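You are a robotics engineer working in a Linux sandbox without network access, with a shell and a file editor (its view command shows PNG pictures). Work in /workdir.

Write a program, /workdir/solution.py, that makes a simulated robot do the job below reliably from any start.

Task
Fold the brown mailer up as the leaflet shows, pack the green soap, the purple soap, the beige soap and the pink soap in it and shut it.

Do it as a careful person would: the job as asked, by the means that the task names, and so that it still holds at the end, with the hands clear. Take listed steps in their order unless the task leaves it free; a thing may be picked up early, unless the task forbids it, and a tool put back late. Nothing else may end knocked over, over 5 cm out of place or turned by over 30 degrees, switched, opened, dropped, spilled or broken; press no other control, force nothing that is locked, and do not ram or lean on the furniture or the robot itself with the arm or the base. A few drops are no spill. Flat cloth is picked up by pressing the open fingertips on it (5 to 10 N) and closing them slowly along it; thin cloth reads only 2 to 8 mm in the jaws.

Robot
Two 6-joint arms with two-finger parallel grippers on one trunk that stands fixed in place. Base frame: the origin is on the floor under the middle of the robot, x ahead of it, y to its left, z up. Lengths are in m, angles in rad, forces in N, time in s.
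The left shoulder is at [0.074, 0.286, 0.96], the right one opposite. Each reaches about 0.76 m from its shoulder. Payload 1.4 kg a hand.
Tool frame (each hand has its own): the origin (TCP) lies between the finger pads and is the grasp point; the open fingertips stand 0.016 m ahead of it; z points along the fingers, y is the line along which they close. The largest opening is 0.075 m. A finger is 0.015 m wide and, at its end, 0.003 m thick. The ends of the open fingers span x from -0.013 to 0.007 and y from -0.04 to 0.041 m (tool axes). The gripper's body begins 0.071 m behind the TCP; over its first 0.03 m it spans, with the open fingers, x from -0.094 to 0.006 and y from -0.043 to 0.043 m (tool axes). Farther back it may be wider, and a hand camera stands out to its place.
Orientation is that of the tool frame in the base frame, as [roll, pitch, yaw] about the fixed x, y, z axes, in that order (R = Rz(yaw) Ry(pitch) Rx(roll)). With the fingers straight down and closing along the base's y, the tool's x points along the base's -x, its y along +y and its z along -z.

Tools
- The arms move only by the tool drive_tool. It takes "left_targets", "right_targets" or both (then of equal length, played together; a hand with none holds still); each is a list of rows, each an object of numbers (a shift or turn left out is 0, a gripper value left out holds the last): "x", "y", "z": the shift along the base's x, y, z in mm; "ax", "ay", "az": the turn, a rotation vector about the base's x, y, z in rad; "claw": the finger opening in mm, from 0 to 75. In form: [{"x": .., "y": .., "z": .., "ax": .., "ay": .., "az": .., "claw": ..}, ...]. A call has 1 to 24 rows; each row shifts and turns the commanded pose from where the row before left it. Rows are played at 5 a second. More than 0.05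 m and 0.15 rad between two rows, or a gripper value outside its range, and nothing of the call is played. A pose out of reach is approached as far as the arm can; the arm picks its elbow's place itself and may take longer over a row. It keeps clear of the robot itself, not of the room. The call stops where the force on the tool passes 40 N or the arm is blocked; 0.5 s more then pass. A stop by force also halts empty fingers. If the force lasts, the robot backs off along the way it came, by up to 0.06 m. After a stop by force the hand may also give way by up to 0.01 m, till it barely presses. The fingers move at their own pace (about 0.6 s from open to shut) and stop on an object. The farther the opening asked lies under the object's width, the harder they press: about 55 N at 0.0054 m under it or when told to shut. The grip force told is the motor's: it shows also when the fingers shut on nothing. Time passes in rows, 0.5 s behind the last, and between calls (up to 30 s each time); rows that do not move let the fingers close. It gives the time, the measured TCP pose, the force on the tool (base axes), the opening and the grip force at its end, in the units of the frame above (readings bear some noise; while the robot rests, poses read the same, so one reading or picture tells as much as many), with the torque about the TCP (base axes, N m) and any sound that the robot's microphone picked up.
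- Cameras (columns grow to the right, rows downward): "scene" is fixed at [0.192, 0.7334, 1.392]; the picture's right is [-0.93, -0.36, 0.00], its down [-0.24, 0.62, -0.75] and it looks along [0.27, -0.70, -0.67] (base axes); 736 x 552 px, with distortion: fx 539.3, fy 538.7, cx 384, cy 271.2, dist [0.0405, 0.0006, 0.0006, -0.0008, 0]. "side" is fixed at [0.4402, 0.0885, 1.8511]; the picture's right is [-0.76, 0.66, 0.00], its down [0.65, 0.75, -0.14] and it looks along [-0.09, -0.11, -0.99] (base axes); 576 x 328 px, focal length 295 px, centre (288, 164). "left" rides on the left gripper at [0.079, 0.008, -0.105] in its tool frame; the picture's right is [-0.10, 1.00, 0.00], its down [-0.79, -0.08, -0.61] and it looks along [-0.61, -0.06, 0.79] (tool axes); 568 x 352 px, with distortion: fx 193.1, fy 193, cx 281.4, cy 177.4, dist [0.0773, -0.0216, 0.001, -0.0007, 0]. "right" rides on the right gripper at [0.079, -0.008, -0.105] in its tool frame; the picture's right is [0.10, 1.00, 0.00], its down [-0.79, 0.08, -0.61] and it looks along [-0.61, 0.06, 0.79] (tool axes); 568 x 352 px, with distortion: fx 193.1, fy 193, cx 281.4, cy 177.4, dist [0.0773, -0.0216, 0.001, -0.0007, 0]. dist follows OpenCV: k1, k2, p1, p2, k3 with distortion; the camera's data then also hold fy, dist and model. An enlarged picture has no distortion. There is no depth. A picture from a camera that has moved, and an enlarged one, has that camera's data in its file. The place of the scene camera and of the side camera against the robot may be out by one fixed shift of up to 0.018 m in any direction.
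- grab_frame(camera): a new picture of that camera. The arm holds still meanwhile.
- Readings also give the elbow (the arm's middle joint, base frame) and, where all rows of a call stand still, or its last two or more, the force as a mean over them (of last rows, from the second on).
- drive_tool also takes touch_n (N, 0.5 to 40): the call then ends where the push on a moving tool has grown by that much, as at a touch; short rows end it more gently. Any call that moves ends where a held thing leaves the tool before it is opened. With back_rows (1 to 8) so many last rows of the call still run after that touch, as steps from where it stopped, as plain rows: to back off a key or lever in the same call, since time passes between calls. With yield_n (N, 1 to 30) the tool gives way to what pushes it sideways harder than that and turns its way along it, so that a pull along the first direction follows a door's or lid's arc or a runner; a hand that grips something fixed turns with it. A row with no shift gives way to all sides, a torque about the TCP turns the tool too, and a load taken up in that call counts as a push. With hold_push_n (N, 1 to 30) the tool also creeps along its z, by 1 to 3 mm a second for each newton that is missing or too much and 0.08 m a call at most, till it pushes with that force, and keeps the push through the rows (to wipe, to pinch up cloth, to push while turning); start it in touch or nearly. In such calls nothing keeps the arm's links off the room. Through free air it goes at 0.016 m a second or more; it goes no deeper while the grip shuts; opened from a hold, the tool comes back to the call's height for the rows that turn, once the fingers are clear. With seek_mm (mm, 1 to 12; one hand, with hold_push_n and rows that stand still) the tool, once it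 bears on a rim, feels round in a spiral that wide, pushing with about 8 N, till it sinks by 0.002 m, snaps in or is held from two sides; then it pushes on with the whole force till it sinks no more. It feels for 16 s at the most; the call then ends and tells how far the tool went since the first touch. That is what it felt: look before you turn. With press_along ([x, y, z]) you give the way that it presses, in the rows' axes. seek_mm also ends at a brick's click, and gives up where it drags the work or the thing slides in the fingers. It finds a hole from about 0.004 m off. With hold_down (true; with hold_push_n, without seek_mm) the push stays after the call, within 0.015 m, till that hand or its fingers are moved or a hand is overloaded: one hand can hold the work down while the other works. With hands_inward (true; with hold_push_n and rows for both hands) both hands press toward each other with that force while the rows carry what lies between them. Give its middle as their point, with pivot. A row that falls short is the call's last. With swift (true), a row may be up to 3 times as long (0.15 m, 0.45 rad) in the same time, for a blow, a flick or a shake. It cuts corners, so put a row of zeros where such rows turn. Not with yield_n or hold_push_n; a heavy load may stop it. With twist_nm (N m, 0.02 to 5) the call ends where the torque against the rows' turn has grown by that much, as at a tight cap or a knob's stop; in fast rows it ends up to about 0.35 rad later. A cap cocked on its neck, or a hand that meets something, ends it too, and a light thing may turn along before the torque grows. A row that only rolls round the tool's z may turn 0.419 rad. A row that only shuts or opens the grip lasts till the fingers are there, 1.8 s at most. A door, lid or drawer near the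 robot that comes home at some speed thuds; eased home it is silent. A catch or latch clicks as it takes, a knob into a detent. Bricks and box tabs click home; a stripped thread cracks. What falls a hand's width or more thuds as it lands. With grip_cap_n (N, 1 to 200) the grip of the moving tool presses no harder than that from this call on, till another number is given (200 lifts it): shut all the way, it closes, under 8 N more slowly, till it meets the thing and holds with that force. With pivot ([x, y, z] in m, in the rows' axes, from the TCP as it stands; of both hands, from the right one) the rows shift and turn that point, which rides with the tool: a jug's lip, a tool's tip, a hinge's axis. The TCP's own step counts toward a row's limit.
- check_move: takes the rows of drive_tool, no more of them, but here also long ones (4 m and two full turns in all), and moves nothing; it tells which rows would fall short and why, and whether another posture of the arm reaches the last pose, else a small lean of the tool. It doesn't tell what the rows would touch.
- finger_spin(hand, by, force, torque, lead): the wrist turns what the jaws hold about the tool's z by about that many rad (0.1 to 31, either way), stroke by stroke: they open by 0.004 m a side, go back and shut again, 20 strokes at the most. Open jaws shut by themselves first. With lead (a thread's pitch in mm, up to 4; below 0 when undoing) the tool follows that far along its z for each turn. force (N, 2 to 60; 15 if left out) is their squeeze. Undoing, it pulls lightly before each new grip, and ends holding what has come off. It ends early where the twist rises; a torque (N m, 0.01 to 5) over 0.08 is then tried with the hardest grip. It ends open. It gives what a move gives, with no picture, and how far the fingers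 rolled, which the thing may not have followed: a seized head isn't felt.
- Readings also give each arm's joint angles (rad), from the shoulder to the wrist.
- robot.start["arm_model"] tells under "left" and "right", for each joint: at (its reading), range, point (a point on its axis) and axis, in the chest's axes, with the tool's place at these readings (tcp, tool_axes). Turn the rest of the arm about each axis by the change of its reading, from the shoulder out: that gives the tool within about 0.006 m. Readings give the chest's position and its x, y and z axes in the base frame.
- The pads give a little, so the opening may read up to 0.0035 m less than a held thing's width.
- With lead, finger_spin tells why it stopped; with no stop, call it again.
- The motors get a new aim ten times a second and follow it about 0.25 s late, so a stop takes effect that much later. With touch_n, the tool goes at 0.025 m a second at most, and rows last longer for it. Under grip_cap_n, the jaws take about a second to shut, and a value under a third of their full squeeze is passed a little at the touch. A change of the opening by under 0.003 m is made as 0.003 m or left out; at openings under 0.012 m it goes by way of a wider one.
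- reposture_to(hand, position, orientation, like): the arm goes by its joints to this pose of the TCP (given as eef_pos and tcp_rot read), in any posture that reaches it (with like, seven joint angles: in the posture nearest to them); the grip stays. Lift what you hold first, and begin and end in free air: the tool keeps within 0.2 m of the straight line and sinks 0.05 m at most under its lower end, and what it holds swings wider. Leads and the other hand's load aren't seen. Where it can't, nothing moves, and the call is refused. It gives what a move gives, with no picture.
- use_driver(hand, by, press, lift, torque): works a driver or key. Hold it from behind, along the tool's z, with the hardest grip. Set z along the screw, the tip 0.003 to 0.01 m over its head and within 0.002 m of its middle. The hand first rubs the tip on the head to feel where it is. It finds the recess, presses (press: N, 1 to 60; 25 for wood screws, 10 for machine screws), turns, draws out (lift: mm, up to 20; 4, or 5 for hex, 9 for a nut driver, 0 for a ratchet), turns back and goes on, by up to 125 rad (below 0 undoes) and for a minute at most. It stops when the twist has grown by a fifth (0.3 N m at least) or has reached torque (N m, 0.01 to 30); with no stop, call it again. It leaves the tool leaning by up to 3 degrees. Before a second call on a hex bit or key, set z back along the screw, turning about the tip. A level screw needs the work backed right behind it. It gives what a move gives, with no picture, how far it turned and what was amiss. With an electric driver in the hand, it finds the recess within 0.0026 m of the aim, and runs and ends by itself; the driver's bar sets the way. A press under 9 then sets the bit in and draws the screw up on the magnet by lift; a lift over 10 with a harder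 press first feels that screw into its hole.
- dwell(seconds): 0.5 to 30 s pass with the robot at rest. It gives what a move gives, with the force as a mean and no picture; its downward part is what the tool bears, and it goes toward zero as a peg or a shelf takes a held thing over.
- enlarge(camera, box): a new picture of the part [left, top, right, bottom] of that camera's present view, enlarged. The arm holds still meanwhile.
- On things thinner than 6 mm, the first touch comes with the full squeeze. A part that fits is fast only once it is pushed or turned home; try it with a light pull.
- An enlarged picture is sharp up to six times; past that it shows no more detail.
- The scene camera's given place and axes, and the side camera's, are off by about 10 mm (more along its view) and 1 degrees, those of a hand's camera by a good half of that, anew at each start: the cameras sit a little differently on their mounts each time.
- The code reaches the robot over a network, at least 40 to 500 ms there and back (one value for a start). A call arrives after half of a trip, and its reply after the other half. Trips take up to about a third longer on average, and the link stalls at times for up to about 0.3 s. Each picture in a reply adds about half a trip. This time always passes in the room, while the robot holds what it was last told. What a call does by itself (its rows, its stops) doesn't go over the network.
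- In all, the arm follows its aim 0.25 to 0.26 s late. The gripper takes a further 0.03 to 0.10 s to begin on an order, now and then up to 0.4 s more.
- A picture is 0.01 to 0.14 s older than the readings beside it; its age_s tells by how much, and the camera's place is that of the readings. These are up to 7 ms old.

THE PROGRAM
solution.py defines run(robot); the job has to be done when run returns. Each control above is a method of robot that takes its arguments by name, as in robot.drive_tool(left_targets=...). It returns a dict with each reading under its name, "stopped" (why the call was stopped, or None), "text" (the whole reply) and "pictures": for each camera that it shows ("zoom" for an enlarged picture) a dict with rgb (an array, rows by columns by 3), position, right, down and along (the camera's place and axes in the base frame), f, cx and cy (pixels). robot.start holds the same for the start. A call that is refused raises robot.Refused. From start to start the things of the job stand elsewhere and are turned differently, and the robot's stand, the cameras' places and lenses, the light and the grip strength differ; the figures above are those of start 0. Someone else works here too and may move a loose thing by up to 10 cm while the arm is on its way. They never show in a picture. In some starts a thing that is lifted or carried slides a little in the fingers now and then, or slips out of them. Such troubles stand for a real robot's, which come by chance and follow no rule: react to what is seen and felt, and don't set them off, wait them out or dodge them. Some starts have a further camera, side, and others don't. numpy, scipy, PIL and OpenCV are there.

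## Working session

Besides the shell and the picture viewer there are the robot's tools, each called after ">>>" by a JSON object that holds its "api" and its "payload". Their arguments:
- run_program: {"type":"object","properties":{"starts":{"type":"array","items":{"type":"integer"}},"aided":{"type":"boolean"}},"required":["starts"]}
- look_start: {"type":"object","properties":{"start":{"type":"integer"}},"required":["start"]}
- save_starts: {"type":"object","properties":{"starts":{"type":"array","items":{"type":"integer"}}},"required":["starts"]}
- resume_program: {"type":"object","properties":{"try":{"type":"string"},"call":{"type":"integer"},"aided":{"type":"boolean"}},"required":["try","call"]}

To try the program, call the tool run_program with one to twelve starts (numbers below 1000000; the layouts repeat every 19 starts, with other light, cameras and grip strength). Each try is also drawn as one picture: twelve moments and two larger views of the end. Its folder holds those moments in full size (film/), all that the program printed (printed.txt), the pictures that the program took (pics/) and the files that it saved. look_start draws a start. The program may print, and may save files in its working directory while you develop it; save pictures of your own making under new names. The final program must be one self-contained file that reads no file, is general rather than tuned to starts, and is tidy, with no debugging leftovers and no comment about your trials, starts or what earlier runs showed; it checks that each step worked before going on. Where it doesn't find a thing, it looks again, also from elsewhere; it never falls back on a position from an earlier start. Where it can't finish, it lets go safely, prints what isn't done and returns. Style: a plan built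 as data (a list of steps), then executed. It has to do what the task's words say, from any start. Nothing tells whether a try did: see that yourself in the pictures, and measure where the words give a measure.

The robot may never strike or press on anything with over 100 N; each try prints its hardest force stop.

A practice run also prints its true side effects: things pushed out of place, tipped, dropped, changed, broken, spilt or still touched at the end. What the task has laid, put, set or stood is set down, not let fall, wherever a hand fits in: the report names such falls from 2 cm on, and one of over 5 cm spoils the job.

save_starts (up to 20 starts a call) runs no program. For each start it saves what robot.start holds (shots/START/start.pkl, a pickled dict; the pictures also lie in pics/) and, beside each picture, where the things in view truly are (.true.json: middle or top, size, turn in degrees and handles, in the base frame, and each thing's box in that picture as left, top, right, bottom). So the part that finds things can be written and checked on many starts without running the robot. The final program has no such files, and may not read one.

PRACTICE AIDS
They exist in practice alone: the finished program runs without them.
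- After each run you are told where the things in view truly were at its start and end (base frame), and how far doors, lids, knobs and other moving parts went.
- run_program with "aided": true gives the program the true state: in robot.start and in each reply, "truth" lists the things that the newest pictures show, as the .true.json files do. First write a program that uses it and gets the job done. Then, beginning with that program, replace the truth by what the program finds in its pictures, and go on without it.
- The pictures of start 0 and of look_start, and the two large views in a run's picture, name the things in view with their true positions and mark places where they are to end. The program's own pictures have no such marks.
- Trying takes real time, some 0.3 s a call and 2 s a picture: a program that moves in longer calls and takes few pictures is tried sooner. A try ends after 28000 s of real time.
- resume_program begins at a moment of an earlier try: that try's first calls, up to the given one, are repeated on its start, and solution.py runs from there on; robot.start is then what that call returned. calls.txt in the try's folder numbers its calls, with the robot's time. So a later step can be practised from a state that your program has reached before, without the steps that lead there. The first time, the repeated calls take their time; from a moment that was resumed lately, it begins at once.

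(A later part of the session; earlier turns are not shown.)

```bash
cd /workdir && cat dev/skills.py dev/e0.py
```

```text
# ---------------------------------------------------------------- folding

CREASE_STIFFNESS = 2.1      # N m a rad, for each m of crease
SET_SHARE, SET_START = 0.57, 10 * DEG
OVERLAP = 11 * MM
FRONT = BLANK.index["front wall"]
WALL = 52.1 * MM
SETTING_TIME = 12


def set_by(rest, angle):
    """Where creases come to rest once they have been bent to the angle."""
    kept = SET_SHARE * np.sign(angle) * np.maximum(np.abs(angle) - SET_START, 0)
    return np.where(angle >= rest, np.maximum(rest, kept), np.where(angle < 0, np.minimum(rest, kept), rest))


def moments(rest, folds):
    return CREASE_STIFFNESS * BLANK.hinged * (folds - set_by(rest, folds))


def bent_by(rest, moment):
    strain = moment / CREASE_STIFFNESS / BLANK.hinged
    yielded = (strain - np.sign(strain) * SET_SHARE * SET_START) / (1 - SET_SHARE)
    return np.where(strain > 0, np.maximum(rest + strain, yielded), np.minimum(rest + strain, np.maximum(yielded, 0 * rest + rest + strain)))


class Spot:
    """A place on the blank's rim (mm, in the flat drawing), to be pushed from behind (way 1) or from the front (-1)."""

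    def __init__(self, x, y, way=1):
        self.point, self.way = np.array([x, y, 0]) * MM, way
        nearest = np.argmin(norm(BLANK.points - self.point) + (BLANK.beyond >= 0))
        self.panel, self.out = BLANK.owner[nearest], BLANK.normals[nearest]
        self.creases = np.nonzero(BLANK.carries[:, self.panel])[0][1:]

    def rim(self, frames):
        """The spot's place, the way out of the panel there, and the way in which it is pushed."""
        T = frames[self.panel]
        return apply(T, self.point), T[:3, :3] @ self.out, T[:3, 2] * self.way

    def levers(self, frames):
        """How the spot moves with each crease that carries it."""
        hinges, ways = BLANK.hinges(frames)
        return np.cross(ways, self.rim(frames)[0] - hinges)[self.creases]

    def touched(self, frames, turns, depth=OVERLAP):
        """Tool poses in which the shut fingers reach past the rim and touch the panel, and how squarely they bear."""
        edge, out, normal = self.rim(frames)
        along, ahead = np.cross(out, normal), turns[..., 2]
        flat = unit(ahead - (ahead @ along)[..., None] * along)
        on_face = (flat @ normal > 0)[..., None]
        side = np.where(on_face, normal, np.cross(flat, along))
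        return touching(turns, edge - normal * HALF_CARD + depth * np.where(on_face, -out, flat), side, depth), side @ normal


class Folder(Bench):
    """The ways in which the hands work the card."""

    def calibrate(self):
        """Find where each hand's camera sits."""
        for arm, side in zip(self.arms.values(), (1, -1)):
            self.restart(arm)
            self.move(arm, frame(axes(-EZ, -EX), (0.4, 0.24 * side, 0.93)), pace=0.03)
            shots = []
            for opening in (0.075, 0.05, 0.025):
                self.set_claw(arm, opening)
                shots.append((self.shoot(arm), arm.opening))
            arm.mount, share = find_mount(MOUNTS[arm.hand], shots)
            if share < 0.6:
                raise Trouble(f"the {arm.hand} camera doesn't show its fingers")

    def folded(self, name, angle):
        folds = self.tracker.folds.copy()
        folds[BLANK.index[name]] = angle
        return folds

    def measure(self, arm, guesses, creases, slid=2 * MM):
        """Look at the mailer after these creases were worked; the guesses are at all its folds."""
        self.tracker.doubt(slid, 8 * slid, {BLANK.names[i]: 8 * DEG for i in creases})
        return self.look(arm, [{BLANK.names[i]: folds[i] for i in creases} for folds in guesses])

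    def pinching(self, x, heel, tilts, widths):
        """One finger stands on the base, heel behind the front wall, and the hand leans back about it."""
        foot = np.array([x, -56.2 * MM + heel, HALF_CARD])
        above = EZ * (0.015 + WALL * np.sin(self.tracker.folds[FRONT]))

        def course(turns):
            poses = [about(foot + 2 * MM * EY, -EX, tilt) @ touching(turns, foot - EY * width / 2, -EZ) for tilt, width in zip(tilts, widths)]
            return self.tracker.box() @ np.array([shifted(poses[0], above), *poses]), -4 * turns[..., 2, 2] - 4
        scene = without(self.mailer_cloud()[BLANK.skin_owner != FRONT], apply(self.tracker.box(), foot), 0.07)
        return Stroke(course, straddling(EY, -EZ, 35), [scene] * (len(widths) + 1), [widths[0], *widths])

    def pinch(self, top):
        """Take the front wall a stretch further toward the angle top, between one finger on its rim and one on the base."""
        rest = self.tracker.folds.copy()
        flat, heel = rest[FRONT] < 8 * DEG, min(46 * MM, 67 * MM - WALL * np.cos(rest[FRONT]))
        tilts = np.linspace(-2, 36 if flat else 46, 5) * DEG
        angles = tilts + np.arcsin(np.minimum(np.sin(rest[FRONT]) + heel / WALL * np.sin(tilts), max(0.85, np.sin(rest[FRONT]))))
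        if angles[-1] - tilts[-1] > 50 * DEG:
            angles = np.r_[angles, np.linspace(angles[-1], top if heel > 36 * MM else 130 * DEG, 4)[1:]]
            tilts = np.r_[tilts, [tilts[-1]] * 3]
        across = angles - tilts
        widths = np.where(across < np.pi / 2, heel * np.cos(tilts) + WALL * np.cos(across), heel * np.sin(angles) / np.sin(np.maximum(across, 1)))
        widths = np.r_[widths[0] + 7 * MM, widths - MM]
        work = self.prepare([self.pinching(x * MM, heel, np.r_[tilts[0], tilts], widths) for x in (25, -25, 55, -55)])
        arm, poses = work.arm, work.poses()
        self.move(arm, poses[1], pace=0.008)
        poses = shifted(poses, self.land(arm) * EZ)
        self.move(arm, poses[2], -9 * EZ, claws=widths[1] - 5 * MM * flat, grip_cap_n=9 if flat else 30)
        self.set_claw(arm, arm.claw)
        if flat:
            self.move(arm, poses[2], -20 * EZ)
            self.set_claw(arm, widths[1] - 14 * MM, grip_cap_n=6)
            print('    w',arm.opening)
        self.move(arm, poses[2:], np.outer(np.interp(angles / DEG, [120, 150], [-20, -24]), EZ), claws=None if flat else widths[1:])
        self.probe(arm, 'up')
        if angles[-1] == top:
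            self.call("dwell", seconds=SETTING_TIME)
            self.probe(arm, 'dwelt')
        self.move(arm, poses[:1:-1][1:], -7 * EZ, claws=np.minimum(widths[::-1][1:-1] + 8 * MM, widths[0]))
        self.move(arm, poses[0], claws=widths[0])
        ears = [BLANK.index[f"{side} front ear"] for side in SIDES]
        self.measure(arm, [set_by(rest, self.folded("front wall", angles[-1])), rest], [FRONT, *ears], 5 * MM)

    def land(self, arm):
        """Bear lightly on what lies under the fingertips; gives how much higher it lies than was thought."""
        self.move(arm, arm.aim, -6 * EZ)
        return min(max(arm.miss()[2], -3 * MM), 4 * MM)

    def gripping(self, spot, states, lean=60):
        """The stroke that takes a panel by its faces at the spot, and follows it through these folds."""
        def course(turns):
            poses = [self.tracker.frames(folds)[spot.panel] @ frame(turns, spot.point - GRIP_DEPTH * spot.out) for folds in states()]
            return [backed(poses[0], GRIP_DEPTH + 0.025), *poses], -turns[..., 2] @ spot.out
        scenes = [self.mailer_cloud(folds) for folds in states()]
        return Stroke(course, straddling(EZ, -spot.out, lean), scenes[:1] + scenes, [GRIP_OPENING] * (len(scenes) + 1), tuple(spot.point))

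    def front_holds(self):
        return [self.gripping(Spot(x, -108.3), lambda: [self.tracker.folds]) for x in (25, -25, 60, -60)]

    def flexed(self, spot, rest, crease, angle):
        """All folds, and the push at the spot, when that push has brought the crease to the angle."""
        folds = rest.copy()
        folds[crease] = angle
        for _ in range(6):
            frames = self.tracker.frames(folds)
            normal, levers = spot.rim(frames)[2], np.zeros(len(folds))
            levers[spot.creases] = spot.levers(frames) @ normal
            push = moments(rest, folds)[crease] / levers[crease]
            folds = (folds + bent_by(rest, push * levers)) / 2
            folds[crease] = angle
        return folds, push * normal

    def bending(self, spot, crease, angle, merit=0):
        """The stroke that pushes the crease to the angle."""
        rest = self.tracker.folds.copy()
        low = spot.rim(self.tracker.frames())[0][2] < TABLE + 0.012
        start = rest[crease] + low * 0.011 / norm(spot.levers(self.tracker.frames())[list(spot.creases).index(crease)])
        angles = np.linspace(start, angle, 2 + int(abs(angle - start) / (30 * DEG)))
        states = [self.folded(BLANK.names[crease], start)] + [self.flexed(spot, rest, crease, a)[0] for a in angles[1:]]

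        def course(turns):
            turns = self.tracker.box()[:3, :3] @ turns
            poses, square = zip(*(spot.touched(self.tracker.frames(folds), turns) for folds in states))
            _, out, normal = spot.rim(self.tracker.frames(states[0]))
            back = 0.025 * out + 0.005 * EZ if low else -0.014 * normal - 0.008 * turns[..., 2]
            return [shifted(poses[0], back), *poses], merit + 2 * np.mean(square, 0) - 9 * (np.min(square, 0) < 0.65)
        scenes = [without(self.mailer_cloud(folds), spot.rim(self.tracker.frames(folds))[0]) for folds in states]
        return Stroke(course, TURNS, scenes[:1] + scenes, [0] * (len(scenes) + 1), (spot, start, low))

    def slip_under(self, arm, pose, lift, tilt):
        """The holding hand lifts the mailer by its front wall, so that this hand's fingers get under it."""
        holder, box = self.other(arm), self.tracker.box()
        held, push = holder.aim, holder.force
        self.move(holder, shifted(about(apply(box, BLANK.crease[FRONT]), box[:3, 0], tilt) @ held, lift * EZ))
        self.move(arm, pose, pace=0.008, settle=1)
        self.probe(arm, 'under')
        self.move(holder, [held, held], [0 * EZ, push])

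    def bend(self, name, spots, angle, holds, lift=None):
        """Push the named crease to the angle, at one of the spots, and let it go."""
        crease = BLANK.index[name]
        work = self.prepare([self.bending(spot, crease, angle, -0.5 * k) for k, same in enumerate(spots) for spot in same], holds)
        arm, (spot, told, low), rest = work.arm, work.stroke.about, self.tracker.folds.copy()

        def follow(start, end, loaded=1):
            states = [self.flexed(spot, rest, crease, a) for a in np.linspace(start, end, 2 + int(abs(end - start) / (8 * DEG)))[1:]]
            turn = self.tracker.box()[:3, :3] @ work.turn
            self.move(arm, [spot.touched(self.tracker.frames(folds), turn)[0] for folds, _ in states], [loaded * push for _, push in states], pace=0.01)

        if low:
            self.slip_under(arm, work.poses()[1], *lift)
        else:
            self.move(arm, work.poses()[1], pace=0.008)
        now = told
        for goal in (now + 0.4 * (angle - now), now + 0.85 * (angle - now), angle, angle):
            if (angle - now) * spot.way < 4 * DEG:
                break
            follow(told, told + goal - now)
            told += goal - now
            self.measure(arm, [self.flexed(spot, rest, crease, goal)[0], set_by(rest, self.tracker.folds)], spot.creases)
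            now = self.tracker.folds[crease]
            if (told - now) * spot.way > 30 * DEG:
                break
        rest = set_by(rest, self.tracker.folds)
        follow(told, rest[crease], 0)
        _, out, normal = spot.rim(self.tracker.frames(rest))
        self.move(arm, shifted(arm.aim, 0.015 * out - 0.01 * normal * (normal[2] < 0.9)))
        self.measure(arm, [rest], spot.creases)
BENCH=Folder
def setup(b):
    m=DBG.truth['brown mailer']; b.tracker.place[:]=m['centre'][0],m['centre'][1],m['yaw']*DEG
    b.calibrate()
    for a in b.arms.values(): b.look(a)
def front(b):
    for k in range(7):
        if b.tracker.folds[1]>82*DEG: break
        b.pinch(148*DEG)
def bend(b,name,spots,angle,lift=None): b.bend(name,[[Spot(*s) for s in same] for same in spots],angle*DEG,b.front_holds(),lift and (lift[0]*MM,lift[1]*DEG))
BACK=(bend,'back wall',[[(s*104,130) for s in (1,-1)],[(s*113.7,144.4) for s in (1,-1)],[(s*120.7,162) for s in (1,-1)]],90,(3,22))
```

```bash
cd /workdir && cat dev/body.py dev/arm.py
```

```text
# ---------------------------------------------------------------- the room that an arm takes up

GRID_START, GRID_END, CELL = np.array([-140, 0, -250]), np.array([160, 120, 62]), 2
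PAD_Z, PAD_THICKNESS = np.array([-48, -12, 19]), np.array([22.5, 7.45, 1.97])
BALL = np.array([[x, y, z] for x in (-1, 0, 1) for y in (-1, 0, 1) for z in (-1, 0, 1) if x or y or z], float)
LINK_RADIUS = 0.048


class Shape:
    """The hand at one opening (mm), as a grid of distances and as points on its skin."""

    def __init__(self, opening):
        x, y, z = np.ogrid[tuple(slice(a, b, CELL) for a, b in zip(GRID_START, GRID_END))]
        half, deep = opening / 2, (x >= -94) & (x <= 6)
        solid = ((x <= 6) & (x >= -5 - 0.92 * (16 - z)) & (z <= 16) & (z >= -56) & (y >= half - 1)
                 & (y <= half + np.interp(z, PAD_Z, PAD_THICKNESS)))
        solid |= deep & (z >= -80) & (z <= -48) & (y <= half + 33)
        solid |= deep & (z >= -94) & (z <= -70) & (y <= 44)
        solid |= (np.hypot(x + 44, y) <= 30) & (z <= -90) & (z >= -200)
        solid |= (x >= -94) & (x <= 80) & (np.hypot(y, z + 116) <= 18)
        solid |= np.hypot(np.hypot(x - 87, y - 6), z + 120) <= 26
        gap = np.minimum(ndimage.distance_transform_edt(~solid) * CELL, 40) * MM
        wanted = np.clip(np.hypot(np.hypot(x, y - half), z - 16), 20, 80) * 0.1 * MM
        self.gap, self.share = gap.astype(np.float16), (gap / wanted).astype(np.float16)
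        self.share[gap >= 40 * MM] = 5
        cells = np.argwhere(solid & ~ndimage.binary_erosion(solid))
        skin = (cells * CELL + GRID_START) * MM
        skin = np.vstack([skin, skin * [1, -1, 1]])
        self.skin = thinned(skin, 10 * MM)
        self.hull = thinned(skin[ConvexHull(skin).vertices], 4 * MM)
        self.hull_wanted = wanted[tuple(self.cells(self.hull).T)]
        self.behind_tips = self.hull[:, 2] < 0

    @staticmethod
    def cells(points):
        p = points * np.float32(1 / MM / CELL)
        p[..., 1] = np.abs(p[..., 1])
        return np.clip(p + np.float32(0.5 - GRID_START / CELL), 0, (GRID_END - GRID_START) // CELL - 1).astype(np.int16)


@functools.cache
def shape_at(opening):
    return Shape(opening)


def shape(opening):
    return shape_at(4 * round(opening / MM / 4))


def thinned(points, cell):
    return points[np.unique(np.round(points / cell), axis=0, return_index=True)[1]]


def link_balls(hand, q):
    """The middles of balls that cover the arm from its elbow to its wrist."""
    _, p, ways = chain(hand, q)
    elbow, wrist, last = p[..., 2, :], p[..., 3, :], p[..., 4, :]
    along = [elbow + t * (wrist - elbow) for t in np.linspace(0, 1, 6)]
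    motor = [wrist + t * (last - wrist) + ahead * ways[..., 4, :] for t, ahead in ((0.3, 0.04), (0.8, 0.06), (1, 0))]
    return np.stack(along + motor, -2)


def trunk_gap(p):
    bar = np.hypot(np.maximum(p[..., 0] - 0.15, 0), np.maximum(p[..., 2] - 0.855, 0))
    column = np.hypot(p[..., 0] - 0.06, np.abs(p[..., 1]) - 0.3) - 0.065
    return np.minimum(np.minimum(bar, column), p[..., 0] - 0.06)


def clearance(arm, poses, opening, cloud, working=True, floor=TABLE):
    """How clear the arm is of the cloud, the table and the trunk at each pose: in m or, for a working hand,
    as a multiple of a margin that dwindles toward the fingertips."""
    hand = shape(opening)
    grid, wanted, margin = (hand.share, hand.hull_wanted, 8 * MM) if working else (hand.gap, 1, 1)
    hull = apply(poses, hand.hull)
    height = np.where(hand.behind_tips | (not working), hull[..., 2] - floor, 1)
    least = (np.minimum(height, trunk_gap(hull)) / wanted).min(1)
    balls = link_balls(arm.hand, arm.solve(poses))
    links = np.hstack([cKDTree(cloud).query(balls, distance_upper_bound=0.1)[0], trunk_gap(balls[:, -3:]) + 0.01])
    least = np.minimum(least, (links.min(1) - LINK_RADIUS) / margin)
    for i in range(0, len(poses), 64):
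        some = poses[i:i + 64]
        middle = some[:, :3, 3].mean(0)
        near = cloud[norm(cloud - middle) < 0.27 + norm(some[:, :3, 3] - middle).max()]
        cells = hand.cells(apply(inv(some).astype(np.float32), near))
        least[i:i + 64] = np.minimum(least[i:i + 64], grid[cells[..., 0], cells[..., 1], cells[..., 2]].min(1, initial=5))
    return least


def arm_cloud(arm, poses, openings):
    """Points on the arm's skin at these poses."""
    balls = link_balls(arm.hand, arm.solve(poses))[..., None, :] + LINK_RADIUS * unit(BALL)
    hands = [apply(pose, shape(opening).skin) for pose, opening in zip(poses, np.broadcast_to(openings, len(poses)))]
    return thinned(np.vstack([*hands, balls.reshape(-1, 3)]), 10 * MM)


def route(arm, goal, opening, things, other):
    """Poses that take the hand to the goal through free air, found on a lazily checked road map."""
    def between(a, b):
        return np.linspace(a, b, 2 + int(norm((a - b) * reach) / 0.012))

    def gaps(qs):
        at = arm.placed(qs)
        return np.minimum(clearance(arm, at, opening, things, False), 0.7 * clearance(arm, at, opening, other, False, 0))

    reach = np.array([0.45, 0.45, 0.4, 0.26, 0.19, 0.11])
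    ends = np.array([arm.solve(arm.aim), arm.solve(goal)])
    at_ends = gaps(ends)
    random = np.random.default_rng(0)
    mixed = np.clip(random.uniform(-0.5, 1.5, (400, 1)) + random.normal(0, 0.15, (400, 6)), 0, 1)
    poses = arm.placed(ends[0] + mixed * (ends[1] - ends[0]))
    nodes = arm.solve(shifted(poses, (random.normal(0, 0.06, (400, 3)) + 0.1 * EZ) * random.uniform(0.2, 1.4, (400, 1))))
    nodes = nodes[leeway(nodes) > 0.05]
    nodes = np.vstack([ends, nodes[gaps(nodes) > 0.022][:120]])
    cost = norm((nodes[:, None] - nodes) * reach) + 0.03
    checked = set()
    for _ in range(400):
        far, came = dijkstra(cost, indices=1, return_predecessors=True)
        if far[0] > 50:
            break
        way = [0]
        while way[-1] != 1:
            way.append(came[way[-1]])
        for a, b in (leg for leg in zip(way, way[1:]) if leg not in checked):
            qs = between(nodes[a], nodes[b])
            allowed = (0.8 * at_ends - MM + 0.08 * norm((qs[:, None] - ends) * reach)).min(1)
            if np.any(gaps(qs) < np.minimum(allowed, 0.022)):
                cost[a, b] = cost[b, a] = 100
                break
            checked.add((a, b))
        else:
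            return list(arm.placed(np.vstack([between(nodes[a], nodes[b])[1:] for a, b in zip(way, way[1:])])))
    raise Trouble(f"no free way for the {arm.hand} hand")


# ---------------------------------------------------------------- soft joints

STIFFNESS = np.array([80, 80, 80, 10, 10, 10.0])
FRICTION_LAG = np.array([7, 19, 18, 21, 15, 14]) * 1e-3
FLEX = np.array([0.2, 0.6, 0.6, 4.6, 2.7, 0.8]) * 1e-3
PLAY = np.array([3.1, 1.6, 1.1, 0.8, 1.5, 0.7]) * 1e-3
STAND, ZEROS, LEFTOVER, ERRORS = slice(0, 5), slice(5, 11), slice(11, 17), 17
ERROR_MEAN = np.r_[0, 0, 0, 0, -20, 0, 3, 5, -5, -4, -4, np.zeros(6)] * 1e-3
ERROR_SPREAD = np.r_[8, 4, 4, 5, 8, 8, 12, 10, 50, 20, 40, 0.8, 0.8, 0.8, 5, 5, 5] * 1e-3
TOOL_SHIFT = frame(p=(-0.5 * MM, 0, -1.4 * MM))
MOUNTS = {"left": frame(rot([-0.495, -0.548, 1.601]), (0.079, 0.008, -0.1045)),
          "right": frame(rot([-0.533, -0.485, 1.415]), (0.079, -0.008, -0.1045))}


class Arm:
    """One arm: what it reads, what it was told, and where its hand truly is by the errors found so far."""

    def __init__(self, hand, reply):
        self.hand, self.errors, self.mount = hand, ERROR_MEAN.copy(), MOUNTS[hand]
        self.read(reply)
        self.told_mount = inv(self.reading) @ View(reply["pictures"][hand]).pose
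        self.order, self.way, self.force = self.q, np.zeros(6), np.zeros(3)
        self.lag = {1: FRICTION_LAG.copy(), -1: FRICTION_LAG.copy()}
        self.claw, self.aim, self.holds = self.opening, self.pose(), None

    def read(self, reply):
        self.opening = reply[self.hand + "_gripper_width"]
        self.reads(frame(Rot.from_euler("xyz", reply[self.hand + "_tcp_rot"]).as_matrix(), reply[self.hand + "_eef_pos"]))

    def reads(self, pose):
        self.reading, self.q = pose, joints(self.hand, pose)

    def stand(self, errors):
        return shifted(about(SHOULDER[self.hand], [*errors[3:5], 0], 1), errors[:3])

    def placed(self, q, errors=None):
        """True hand poses for joint readings, without the give under load."""
        errors = self.errors if errors is None else errors
        return self.stand(errors) @ chain(self.hand, q + errors[ZEROS])[0] @ nudge(TOOL_SHIFT, errors[LEFTOVER])

    def solve(self, poses):
        nominal = inv(self.stand(self.errors)) @ poses @ inv(nudge(TOOL_SHIFT, self.errors[LEFTOVER]))
        return joints(self.hand, nominal) - self.errors[ZEROS]

    def give(self, q, order):
        load = weight(self.hand, q) - (order - q) * STIFFNESS
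        return FLEX * load + PLAY * np.tanh(load / (STIFFNESS * 0.003))

    def pose(self, errors=None):
        return self.placed(self.q + self.give(self.q, self.order), errors)

    def lags(self, way):
        return np.where(way > 0, self.lag[1], self.lag[-1]) * way

    def spring(self, q, force):
        return torques(self.hand, q, force) / STIFFNESS

    def strained(self, poses, forces):
        """Where the hand is told to go, for it to push with these forces at these poses."""
        q = self.solve(poses)
        return self.placed(q + self.spring(q, forces))

    def orders(self, poses, forces):
        """Joint orders that lead through the poses with these pushes, ahead of the joints' friction."""
        held, out = self.q, []
        for goal, force in zip(self.solve(np.array(poses)), forces):
            spring = self.spring(goal, force)
            goal = goal - self.give(goal, goal + spring + self.lags(self.way))
            self.way = np.where(np.abs(goal - held) > 0.002, np.sign(goal - held), self.way)
            held = np.where((goal - held) * self.way > 0, goal, held)
            out.append(goal + spring + self.lags(self.way))
        return out

    def correction(self):
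        """An order that takes the hand the rest of the way to its aim."""
        goal = self.solve(self.aim) - self.give(self.q, self.order)
        short, spring = goal - self.q, self.spring(self.q, self.force)
        spent = self.order - self.q - spring
        moving = np.abs(short) > 0.0012 * np.array([1, 1, 1, 1.5, 2, 4])
        self.way = np.where(moving, np.sign(short), self.way)
        lag = np.where(spent * self.way > 0.7 * FRICTION_LAG, spent, self.lags(self.way))
        return np.where(moving, goal + lag, self.q + 0.7 * spent) + spring

    def learn_lags(self, before):
        """Take the friction of the joints that have just moved through free air from how far they trail."""
        trail = np.clip((self.order - self.q) * self.way, 0.3 * FRICTION_LAG, 2.5 * FRICTION_LAG)
        for way, lag in self.lag.items():
            lag += np.where((self.way == way) & ((self.q - before) * way > 0.03), 0.5 * (trail - lag), 0)

    def miss(self):
        return apply(self.pose(), TIP) - apply(self.aim, TIP)

    def effort(self):
        """The push at the fingertips that the motors' effort stands for, friction included."""
        lever = self.spring(self.q, np.eye(3)).T
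        return np.linalg.lstsq(lever / FRICTION_LAG[:, None], (self.order - self.q) / FRICTION_LAG, rcond=None)[0]


class Driver:
    """Moves the arms through the robot's tools."""

    def __init__(self, robot):
        self.robot = robot
        self.arms = {hand: Arm(hand, robot.start) for hand in HANDS}

    def other(self, arm):
        return self.arms[OTHER[arm.hand]]

    def shoot(self, arm):
        view = View(self.call("grab_frame", camera=arm.hand)["pictures"][arm.hand])
        arm.reads(view.pose @ inv(arm.told_mount))
        return view

    def call(self, tool, **arguments):
        reply = getattr(self.robot, tool)(**arguments)
        for arm in self.arms.values():
            if arm.hand + "_eef_pos" in reply:
                arm.read(reply)
        return reply

    def restart(self, arm):
        """Make the arm's order known again, where it stands."""
        here = arm.reading
        self.call("reposture_to", hand=arm.hand, position=here[:3, 3].tolist(),
                  orientation=Rot.from_matrix(here[:3, :3]).as_euler("xyz").tolist())
        arm.order, arm.force, arm.holds = joints(arm.hand, here), np.zeros(3), None
        arm.aim = arm.pose()

    def play(self, arm, orders, claws=None, **options):
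        """Play a list of joint orders, each with its opening."""
        poses, rows = chain(arm.hand, np.array([arm.order, *orders]))[0], []
        claws = np.clip([arm.claw] * len(orders) if claws is None else claws, 0, 0.075)
        for a, b, claw in zip(poses, poses[1:], claws):
            step = np.r_[(b[:3, 3] - a[:3, 3]) / MM, rotvec(b[:3, :3] @ a[:3, :3].T)]
            parts = 1 + int(max(norm(step[:3]) / 49, norm(step[3:]) / 0.148))
            rows += [dict(zip(("x", "y", "z", "ax", "ay", "az"), (step / parts).tolist()), claw=float(claw / MM))] * parts
        arm.order, arm.claw = orders[-1], claws[-1]
        for i in range(0, len(rows), 24):
            reply = self.call("drive_tool", **{arm.hand + "_targets": rows[i:i + 24]}, **options)
            if reply["stopped"] or "out of reach" in reply["text"]:
                for arm in self.arms.values():
                    self.restart(arm)
                raise Trouble(reply["stopped"] or "the arm fell short")

    def move(self, arm, poses, force=(0, 0, 0), pace=0.012, settle=0, within=MM, claws=None, **options):
        """Lead the hand through the poses, pace m a row, with its push and opening at the end or at each pose."""
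        poses = [arm.aim] + list(np.reshape(poses, (-1, 4, 4)))
        forces = np.vstack([arm.force, np.broadcast_to(force, (len(poses) - 1, 3))])
        claws = np.r_[arm.claw, np.broadcast_to(arm.claw if claws is None else claws, len(poses) - 1)]
        rows = [max(norm(b[:3, 3] - a[:3, 3]) / pace, norm(rotvec(b[:3, :3] @ a[:3, :3].T)) / min(8 * pace, 0.13), 1e-3)
                for a, b in zip(poses, poses[1:])]
        clock = np.r_[0, np.cumsum(np.max([rows, norm(np.diff(forces, axis=0)) / 8, np.abs(np.diff(claws)) / pace], 0))]
        at = np.interp(np.linspace(0, clock[-1], int(clock[-1]) + 2)[1:], clock, np.arange(len(poses)))
        legs = np.minimum(at.astype(int), len(poses) - 2)
        forces = [forces[i] + (t - i) * (forces[i + 1] - forces[i]) for i, t in zip(legs, at)]
        orders = arm.orders([blend(poses[i], poses[i + 1], t - i) for i, t in zip(legs, at)], forces)
        arm.aim, arm.force = poses[-1], forces[-1]
        self.play(arm, orders + orders[-1:], np.interp([*at, at[-1]], np.arange(len(poses)), claws), **options)
        self.settle(arm, settle, within)

    def settle(self, arm, times, within=MM):
        for _ in range(times):
            if norm(arm.miss()) > within:
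                self.play(arm, [arm.correction()] * 2)

    def set_claw(self, arm, opening, **options):
        self.play(arm, [arm.order] * 3, [opening] * 3, **options)
```

```bash
cd /workdir && cat dev/kin.py dev/cam.py dev/debug.py dev/build.py dev/lib.py dev/show.py dev/last.sh
```

```text
import functools
from typing import Callable, NamedTuple

import cv2
import numpy as np
from scipy import ndimage
from scipy.optimize import least_squares
from scipy.sparse.csgraph import dijkstra
from scipy.spatial import ConvexHull, cKDTree
from scipy.spatial.transform import Rotation as Rot

MM, DEG = 0.001, np.pi / 180
TABLE = 0.74
HANDS = ("left", "right")
OTHER = {"left": "right", "right": "left"}
EX, EY, EZ = np.eye(3)


class Trouble(Exception):
    """A step can't be done as things stand."""


# ---------------------------------------------------------------- geometry

def rot(vector):
    return Rot.from_rotvec(vector).as_matrix()


def rotvec(matrix):
    return Rot.from_matrix(matrix).as_rotvec()


def norm(v):
    return np.linalg.norm(v, axis=-1)


def unit(v):
    v = np.asarray(v, float)
    return v / np.maximum(norm(v), 1e-12)[..., None]


def wrapped(angle, period=2 * np.pi):
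    return (angle + period / 2) % period - period / 2


def frame(R=np.eye(3), p=(0, 0, 0)):
    R, p = np.asarray(R), np.asarray(p)
    T = np.zeros(np.broadcast_shapes(R.shape[:-2], p.shape[:-1]) + (4, 4))
    T[..., :3, :3], T[..., :3, 3], T[..., 3, 3] = R, p, 1
    return T


def turned(R, v):
    return (R @ np.asarray(v, float)[..., None])[..., 0]


def inv(T):
    back = np.swapaxes(T[..., :3, :3], -1, -2)
    return frame(back, -turned(back, T[..., :3, 3]))


def apply(T, points):
    """The points (one, or rows of them) moved by each of the motions T."""
    points = np.asarray(points, T.dtype)
    shift = T[..., :3, 3] if points.ndim == 1 else T[..., None, :3, 3]
    return points @ np.swapaxes(T[..., :3, :3], -1, -2) + shift


def about(point, axis, angle):
    """The motion that turns by angle about the line through point along axis."""
    R = rot(np.asarray(axis, float) * angle)
    return frame(R, point - R @ point)


def shifted(T, d):
    return frame(T[..., :3, :3], T[..., :3, 3] + d)


def blend(A, B, t):
    return frame(rot(t * rotvec(B[:3, :3] @ A[:3, :3].T)) @ A[:3, :3], A[:3, 3] + t * (B[:3, 3] - A[:3, 3]))


def axes(z, x):
    """Tool axes with the fingers along z and the camera side as near to x as can be."""
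    z = unit(z)
    x = unit(np.asarray(x, float) - np.dot(x, z) * z)
    return np.column_stack([x, np.cross(z, x), z])


def on_table(x, y, yaw, z=TABLE + MM):
    return frame(rot(EZ * yaw), (x, y, z))


def yaw_of(T):
    return np.arctan2(T[1, 0], T[0, 0])


# ---------------------------------------------------------------- the arms

SHOULDER = {"left": np.array([0.06, 0.3, 0.96]), "right": np.array([0.06, -0.3, 0.96])}
UPPER, FORE, FORE_BEND = 0.264, np.hypot(0.245, 0.06), np.arctan2(0.06, 0.245)
LIMITS = np.array([[-2.58, 2.58], [-1.536, 2.059], [0.035, 3.054], [-1.536, 1.536], [-1.536, 1.536], [-2.059, 2.059]])
TIP = np.array([0, 0, 0.016])


def joints(hand, T):
    """Joint angles (elbow up) for tool poses T; out of reach, the elbow is straight."""
    x, z = T[..., :3, 0], T[..., :3, 2]
    w = T[..., :3, 3] - 0.044 * x - 0.1663 * z - SHOULDER[hand]
    q1 = np.arctan2(w[..., 1], w[..., 0])
    c, s = np.cos(q1), np.sin(q1)
    zr, zt = z[..., 0] * c + z[..., 1] * s, z[..., 1] * c - z[..., 0] * s
    xr, xt = x[..., 0] * c + x[..., 1] * s, x[..., 1] * c - x[..., 0] * s
    pitch, q5 = np.arctan2(-zr, -z[..., 2]), np.arcsin(np.clip(zt, -1, 1))
    r = np.hypot(w[..., 0], w[..., 1]) + 0.074 * np.sin(pitch) - 0.02
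    h = w[..., 2] + 0.074 * np.cos(pitch)
    bend = np.arccos(np.clip((r * r + h * h - UPPER ** 2 - FORE ** 2) / (2 * UPPER * FORE), -1, 1))
    q2 = np.arctan2(r, h) - np.arctan2(FORE * np.sin(bend), UPPER + FORE * np.cos(bend))
    q3 = bend + FORE_BEND
    q6 = np.arctan2(xt / np.maximum(np.cos(q5), 1e-9), x[..., 2] * np.sin(pitch) - xr * np.cos(pitch))
    return np.stack([q1, q2, q3, pitch + np.pi - q2 - q3, q5, q6], -1)


def leeway(q):
    """The least angle by which a joint stays off its stop, or the elbow off being stretched."""
    return np.minimum(np.minimum(q - LIMITS[:, 0], LIMITS[:, 1] - q).min(-1), 0.5 * (q[..., 2] - FORE_BEND - 0.25))


def chain(hand, q):
    """Tool poses for joint angles q, with a point on each joint's axis and those axes."""
    a1, a2, a3, a4, a5, a6 = np.moveaxis(np.asarray(q)[..., None], -2, 0)
    out, side = np.cos(a1) * EX + np.sin(a1) * EY, np.cos(a1) * EY - np.sin(a1) * EX

    def way(angle):
        return np.sin(angle) * out + np.cos(angle) * EZ
    p1 = SHOULDER[hand] + 0 * out
    p2 = p1 + 0.02 * out
    p3 = p2 + UPPER * way(a2)
    p4 = p3 + FORE * way(a2 + a3 - FORE_BEND)
    down, ahead = way(a2 + a3 + a4), way(a2 + a3 + a4 - np.pi / 2)
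    p5 = p4 + 0.074 * down
    z, y = np.cos(a5) * down + np.sin(a5) * side, np.cos(a5) * side - np.sin(a5) * down
    x, y = np.sin(a6) * y - np.cos(a6) * ahead, np.cos(a6) * y + np.sin(a6) * ahead
    T = frame(np.stack([x, y, z], -1), p5 + 0.044 * x + 0.1663 * z)
    return T, np.stack([p1, p2, p3, p4, p5, p5], -2), np.stack([EZ + 0 * out, side, side, side, ahead, z], -2)


def torques(hand, q, force):
    """The joint torques with which the fingertips push with this force."""
    T, points, ways = chain(hand, q)
    return turned(np.cross(ways, apply(T, TIP)[..., None, :] - points), force)


def weight(hand, q):
    """The torques that the arm's own weight puts on its joints."""
    T, p, ways = chain(hand, q)
    parts = [((p[1] + p[2]) / 2, 1.4, 2), ((p[2] + p[3]) / 2, 1.0, 3), (p[3], 0.4, 3), (p[4], 0.35, 4),
             (apply(T, [-0.035, 0, -0.1]), 0.8, 6)]
    return sum((np.cross(at - p, -9.81 * mass * EZ) * ways).sum(1) * (np.arange(6) < borne_by) for at, mass, borne_by in parts)


# ---------------------------------------------------------------- pictures

class View:
    """A picture with its lens and the pose (camera to base) that came with it."""

    def __init__(self, picture):
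        self.rgb = np.asarray(picture["rgb"])[..., :3].astype(np.float32)
        self.size = np.array(self.rgb.shape[1::-1])
        self.focal = np.array([picture["f"], picture.get("fy", picture["f"])])
        self.centre = np.array([picture["cx"], picture["cy"]])
        self.dist = np.asarray(picture.get("dist", np.zeros(5)), float)
        turn = Rot.from_matrix(np.column_stack([picture[k] for k in ("right", "down", "along")])).as_matrix()
        self.pose = frame(turn, picture["position"])

    def pixels(self, p):
        """Pixels of points given in the camera's axes; those that it can't see land far outside."""
        k1, k2, p1, p2, k3 = self.dist
        depth = np.maximum(p[..., 2], 1e-4)
        x, y = p[..., 0] / depth, p[..., 1] / depth
        r2 = np.minimum(x * x + y * y, 3.2)
        gain = 1 + r2 * (k1 + r2 * (k2 + r2 * k3))
        u = x * gain + 2 * p1 * x * y + p2 * (r2 + 2 * x * x)
        v = y * gain + 2 * p2 * x * y + p1 * (r2 + 2 * y * y)
        return np.clip(np.stack([u, v], -1), -20, 20) * self.focal + self.centre

    def project(self, points, pose=None):
        return self.pixels(apply(inv(self.pose if pose is None else pose), points))

    def rays(self, uv):
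        """Directions in the camera's axes through these pixels."""
        K = np.array([[self.focal[0], 0, self.centre[0]], [0, self.focal[1], self.centre[1]], [0, 0, 1]])
        xy = cv2.undistortPoints(np.asarray(uv, float).reshape(-1, 1, 2), K, self.dist)[:, 0]
        return np.column_stack([xy, np.ones(len(xy))])

    def on_level(self, uv, z):
        """Where the rays through these pixels meet the level plane at height z."""
        ways = self.rays(uv) @ self.pose[:3, :3].T
        return self.pose[:3, 3] + ways * ((z - self.pose[2, 3]) / np.minimum(ways[:, 2:], -1e-6))

    def holds(self, uv, border=2):
        return np.all((uv >= border) & (uv <= self.size - 1 - border), -1)


def sample(image, uv):
    uv = np.atleast_2d(uv).astype(np.float32)
    grid = uv if uv.ndim == 3 else uv[None]
    out = cv2.remap(image, grid[..., 0], grid[..., 1], cv2.INTER_LINEAR, borderMode=cv2.BORDER_REPLICATE)
    return out if uv.ndim == 3 else out[0]


def nudge(T, d):
    """T shifted by d[:3] and turned by d[3:] in its own axes."""
    return T @ frame(rot(d[3:6]), d[:3])


def peak(score, steps):
    """For each row of score, the place of its highest value between the steps, and that value."""
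    i = np.clip(score.argmax(1), 1, score.shape[1] - 2)
    a, b, c = (np.take_along_axis(score, (i + k)[:, None], 1)[:, 0] for k in (-1, 0, 1))
    part = np.clip(0.5 * (a - c) / np.minimum(a - 2 * b + c, -1e-9), -1, 1)
    return steps[i] + part * (steps[1] - steps[0]), b


# ================================================================ DEV ONLY
import pickle, base64, zlib, time, traceback, copy
from PIL import Image
np.set_printoptions(suppress=True, linewidth=200, precision=1)
class DBG: calls = 0; truth = {}; pics = 0; time = 0; verbose = 1; folds = {}; place = None; cams = {}
def short(n): return ''.join(w[0] for w in n.split()) + {'wall top': 'T', 'wing': 'g', 'lid': 'id'}.get(n.split(' ', 1)[-1], '')
_call = Driver.call
def call(self, tool, **kw):
    r = _call(self, tool, **kw); DBG.calls += 1; DBG.time = r.get('time', DBG.time)
    for t in r.get('truth') or []:
        DBG.truth[t['name']] = t
    DBG.fresh = {t['name'][13:].replace('lid wing', 'wing'): t['now'] for t in r.get('truth') or [] if 'now' in t}
    for k, v in r.items():
        if tool != 'check_move' and ((k == 'stopped' and v) or any(w in k for w in ('reach', 'sound', 'hear', 'short', 'micro'))): print(f'   !! c{DBG.calls} {k}: {str(v)[:150]}')
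    DBG.reply = r
    for h, a in self.arms.items():
        if tool == 'drive_tool' and h + '_targets' in kw and norm(r[h + '_ft_force']) > 27: print(f'   ! c{DBG.calls} {h} ft', r[h + '_ft_force'], 'mine', a.effort(), 'q', a.q, 'tau', (a.order - a.q) * STIFFNESS)
    return r
Driver.call = call
def snapshot(b):
    t = b.tracker
    return copy.deepcopy(dict(arms={h: dict(a.__dict__) for h, a in b.arms.items()}, tracker={k: v for k, v in t.__dict__.items() if k != 'arms'}))
def restore(b, s):
    for h, a in b.arms.items(): a.__dict__.update(copy.deepcopy(s['arms'][h]))
    b.tracker.__dict__.update(copy.deepcopy(s['tracker'])); b.tracker.adopt(b.tracker.state)
_shoot = Bench.shoot
def shoot(self, arm):
    v = _shoot(self, arm); DBG.pics += 1; r = DBG.reply
    name = f'c{DBG.calls:04d}_{arm.hand}'
    pickle.dump(dict(pic={k: x for k, x in r['pictures'][arm.hand].items() if k != 'rgb'}, rgb=cv2.imencode('.png', r['pictures'][arm.hand]['rgb'])[1], hand=arm.hand, state=snapshot(self), truth=r.get('truth'), r={k: x for k, x in r.items() if k not in ('pictures', 'truth')}), open(name + '.pkl', 'wb'))
    return v
Bench.shoot = shoot
def folds_text(b):
    o = ''
    for i, n in enumerate(BLANK.names):
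        a, t = b.tracker.folds[i] / DEG, DBG.fresh.get(n)
        if i and (abs(a - DBG.folds.get(n, (0, 0))[0]) > 1.5 or (t is not None and abs(t - DBG.folds.get(n, (0, 0))[1]) > 1.5)):
            o += f' {short(n)}={a:.0f}~{b.tracker.spread(n) / DEG:.0f}' + (f'({t:.0f})' if t is not None else ''); DBG.folds[n] = (a, t if t is not None else a)
    m = DBG.truth.get('brown mailer')
    if m:
        p = (round(m['centre'][0] * 1e3), round(m['centre'][1] * 1e3), round(m['centre'][2] * 1e3), round(m['yaw']), m['tilt'])
        if p != DBG.place: o += f' M{p} est{b.tracker.place * [1e3, 1e3, 1 / DEG]}'
        DBG.place = p
    return o
_update = Tracker.update
def update(self, arm, view, *a, **k):
    if a and a[0] != ({},): pickle.dump(a[0], open(f'g{DBG.calls:04d}.pkl', 'wb'))
    p0 = apply(inv(self.box()) @ arm.pose(), TIP); q = _update(self, arm, view, *a, **k); p1 = apply(inv(self.box()) @ arm.pose(), TIP)
    if DBG.verbose: print(f'  c{DBG.calls} look {arm.hand[0]} {q.share():.2f}/{int(q.seen.sum())} d{norm(p1 - p0) / MM:.1f} tip{p1 / MM} F{self.box()[:3, :3].T @ arm.effort()}' + folds_text(DBG.bench))
    return q
Tracker.update = update
def describe(b, c):
    R = b.tracker.box()[:3, :3].T @ c.poses()[0][:3, :3]
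    return f'{c.arm.hand[0]} s{c.score:.1f} z{np.round(R[:, 2] * 10).astype(int)} x{np.round(R[:, 0] * 10).astype(int)}'
_arrive = Bench.arrive
def arrive(self, c, *a, **k):
    if DBG.verbose: print(f'  c{DBG.calls} arrive', describe(self, c))
    return _arrive(self, c, *a, **k)
Bench.arrive = arrive
def probe(b, arm, tag=''):
    b.shoot(arm); T = inv(b.tracker.box()) @ arm.pose()
    print(f'  c{DBG.calls} probe {tag} tip{apply(T, TIP) / MM} z{T[:3, 2] * 10} w{arm.opening / MM:.1f} F{b.tracker.box()[:3, :3].T @ arm.effort()}' + folds_text(b))
Bench.probe = probe
def zoom(b, tag, cam='scene', half=0.16, p=None):
    if cam not in DBG.cams: DBG.cams[cam] = b.call('grab_frame', camera=cam)['pictures'][cam]
    c = DBG.cams[cam]; d = (b.tracker.box()[:3, 3] + [0, 0, 0.05] if p is None else p) - c['position']; z = d @ c['along']
    u = c['cx'] + c['f'] * d @ c['right'] / z; v = c['cy'] + c['f'] * d @ c['down'] / z; H, W = c['rgb'].shape[:2]; h = half * c['f'] / z; w = h * W / H
    r = b.call('enlarge', camera=cam, box=[int(max(0, u - w)), int(max(0, v - h)), int(min(W, u + w)), int(min(H, v + h))])
    Image.fromarray(r['pictures']['zoom']['rgb']).save(f'z{DBG.calls:04d}_{tag}.png'); print(f'  c{DBG.calls} zoom {tag}' + folds_text(b))
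def save_state(b, k):
    s = snapshot(b)
    s['bench'] = {n: v for n, v in b.__dict__.items() if n not in ('robot', 'arms', 'tracker', 'holder')}
    s['calls'] = DBG.calls; s['step'] = k
    pickle.dump(s, open(f'state{k:02d}.pkl', 'wb'))
def run(robot):
    if STATE:
        b = BENCH.__new__(BENCH); b.robot = robot; b.arms = {h: Arm.__new__(Arm) for h in HANDS}; b.tracker = Tracker.__new__(Tracker); b.tracker.arms = b.arms
    else: b = BENCH(robot)
    DBG.bench = b; first = 0; t0 = time.time(); DBG.fresh = {}
    for t in robot.start.get('truth') or []: DBG.truth[t['name']] = t
    if STATE:
        s = pickle.loads(zlib.decompress(base64.b64decode(STATE))); restore(b, s); b.__dict__.update(s['bench']); first = s['step']; DBG.calls = s['calls']
    for k, step in list(enumerate(STEPS))[first:]:
        save_state(b, k); print(f'== {k} c{DBG.calls} t{DBG.time:.0f} real{time.time() - t0:.0f} cpu{time.process_time():.0f}', step[0].__name__, *[x for x in step[1:] if not isinstance(x, list)])
        try: step[0](b, *step[1:])
        except Exception:
            print(traceback.format_exc()[-900:]); break
    else: save_state(b, len(STEPS))
    print(f'== end c{DBG.calls} t{DBG.time:.0f} real{time.time() - t0:.0f}')
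import sys,glob,pickle,base64,zlib,ast,os
# build.py exp.py [run step]
mods=os.environ.get('MODS','kin cam blank body arm track bench skills').split()
src=''.join(open(f'/workdir/dev/{m}.py').read() for m in mods)+open('/workdir/dev/debug.py').read()+'\n'+open(sys.argv[1]).read()
st=''
if len(sys.argv)>2:
    d=sorted(glob.glob(f'/workdir/runs/{sys.argv[2]}*'))[0]; raw=open(f'{d}/state{int(sys.argv[3]):02d}.pkl','rb').read(); st=base64.b64encode(zlib.compress(raw)).decode()
    print('resume',os.path.basename(d),'call',pickle.loads(raw)['calls'])
src+=f'\nSTATE={st!r}\n'; ast.parse(src); open('/workdir/solution.py','w').write(src)
import sys,glob,pickle,numpy as np,cv2,os
from PIL import Image
from scipy.optimize import least_squares
from scipy import ndimage
np.set_printoptions(suppress=True,linewidth=200,precision=2)
for _f in os.environ.get('MODS','kin cam').split(): exec(compile(open(f'/workdir/dev/{_f}.py').read(),f'/workdir/dev/{_f}.py','exec'))
rad,deg=np.radians,np.degrees
def load(f):
    d=pickle.load(open(f[:-4]+'.pkl','rb')); d['pic']['rgb']=np.array(Image.open(f[:-4]+'.png').convert('RGB')); d['name']=f; return d
def reading(r,h): return frame(Rot.from_euler('xyz',r[h+'_tcp_rot']).as_matrix(),r[h+'_eef_pos'])
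def montage(ims,out='/tmp/m.png',cols=3):
    h=max(i.shape[0] for i in ims); w=max(i.shape[1] for i in ims); W=np.zeros((h*((len(ims)+cols-1)//cols),w*cols,3),np.uint8)
    for k,i in enumerate(ims): W[k//cols*h:k//cols*h+i.shape[0],k%cols*w:k%cols*w+i.shape[1]]=np.clip(i,0,255)
    Image.fromarray(W).save(out)
# show.py run call... : replay the tracker on saved pictures and draw the model
import sys,os; sys.path.insert(0,'/workdir/dev'); os.environ.setdefault('MODS','kin cam blank body arm track')
from lib import *
import copy
def rebuild(f):
    d=pickle.load(open(f,'rb')); d['pic']['rgb']=cv2.imdecode(d['rgb'],1); arms={h:Arm.__new__(Arm) for h in HANDS}; tr=Tracker.__new__(Tracker); tr.arms=arms
    for h,a in arms.items(): a.__dict__.update(d['state']['arms'][h])
    tr.__dict__.update(d['state']['tracker']); tr.adopt(tr.state)
    g=os.path.dirname(f)+'/g'+os.path.basename(f)[1:5]+'.pkl'; d['guess']=pickle.load(open(g,'rb')) if os.path.exists(g) else ({},)
    d['true']={t['name'][13:].replace('lid wing','wing'):t['now'] for t in d['truth'] or [] if 'now' in t}
    return d,tr,arms[d['hand']],View(d['pic'])
def draw(im,tr,arm,v,col,S=1):
    uv,n,free,owner,H=tr.edges(arm,v,tr.hidden(arm,v))[:5]
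    for p,f in zip(uv,free): cv2.circle(im,tuple(np.round((p*S+(S-1)/2)*16).astype(int)),14,col if f else (col[0],255,col[2]),-1,cv2.LINE_AA,4)
def files(run,calls):
    fs=sorted(glob.glob(f'/workdir/runs/{run}*/c0*.pkl')+glob.glob(f'/workdir/runs/{run}*/c[1-9]*.pkl'))
    return [f for f in fs if not calls or int(os.path.basename(f)[1:5]) in calls]
if __name__=='__main__':
    ims=[]; S=int(os.environ.get('S',1)); mode=os.environ.get('D','pf')
    for f in files(sys.argv[1],[int(c) for c in sys.argv[2:]]):
        d,tr,arm,v=rebuild(f); im=cv2.resize(d['pic']['rgb'],None,fx=S,fy=S,interpolation=cv2.INTER_CUBIC)
        if 'p' in mode: draw(im,tr,arm,v,(255,0,0),S)
        q=tr.update(arm,v,d['guess']).share()
        if 'f' in mode: draw(im,tr,arm,v,(0,0,255),S)
        cv2.putText(im,os.path.basename(f)[:-4]+' %.2f'%q,(4,14),0,0.5,(255,255,0)); ims.append(im)
    montage(ims,cols=int(os.environ.get('C',3)))
#!/bin/bash
rm -f /tmp/m.png; cd /workdir; d=$(ls -d runs/* | tail -1); echo $d; cut -c1-${W:-220} $d/printed.txt | tail -${T:-200}
[ -n "$1" ] && (cd $d; python3 ../../dev/mont.py /tmp/m.png ${C:-4} ${P:-500} $(ls $@))
exit 0
```

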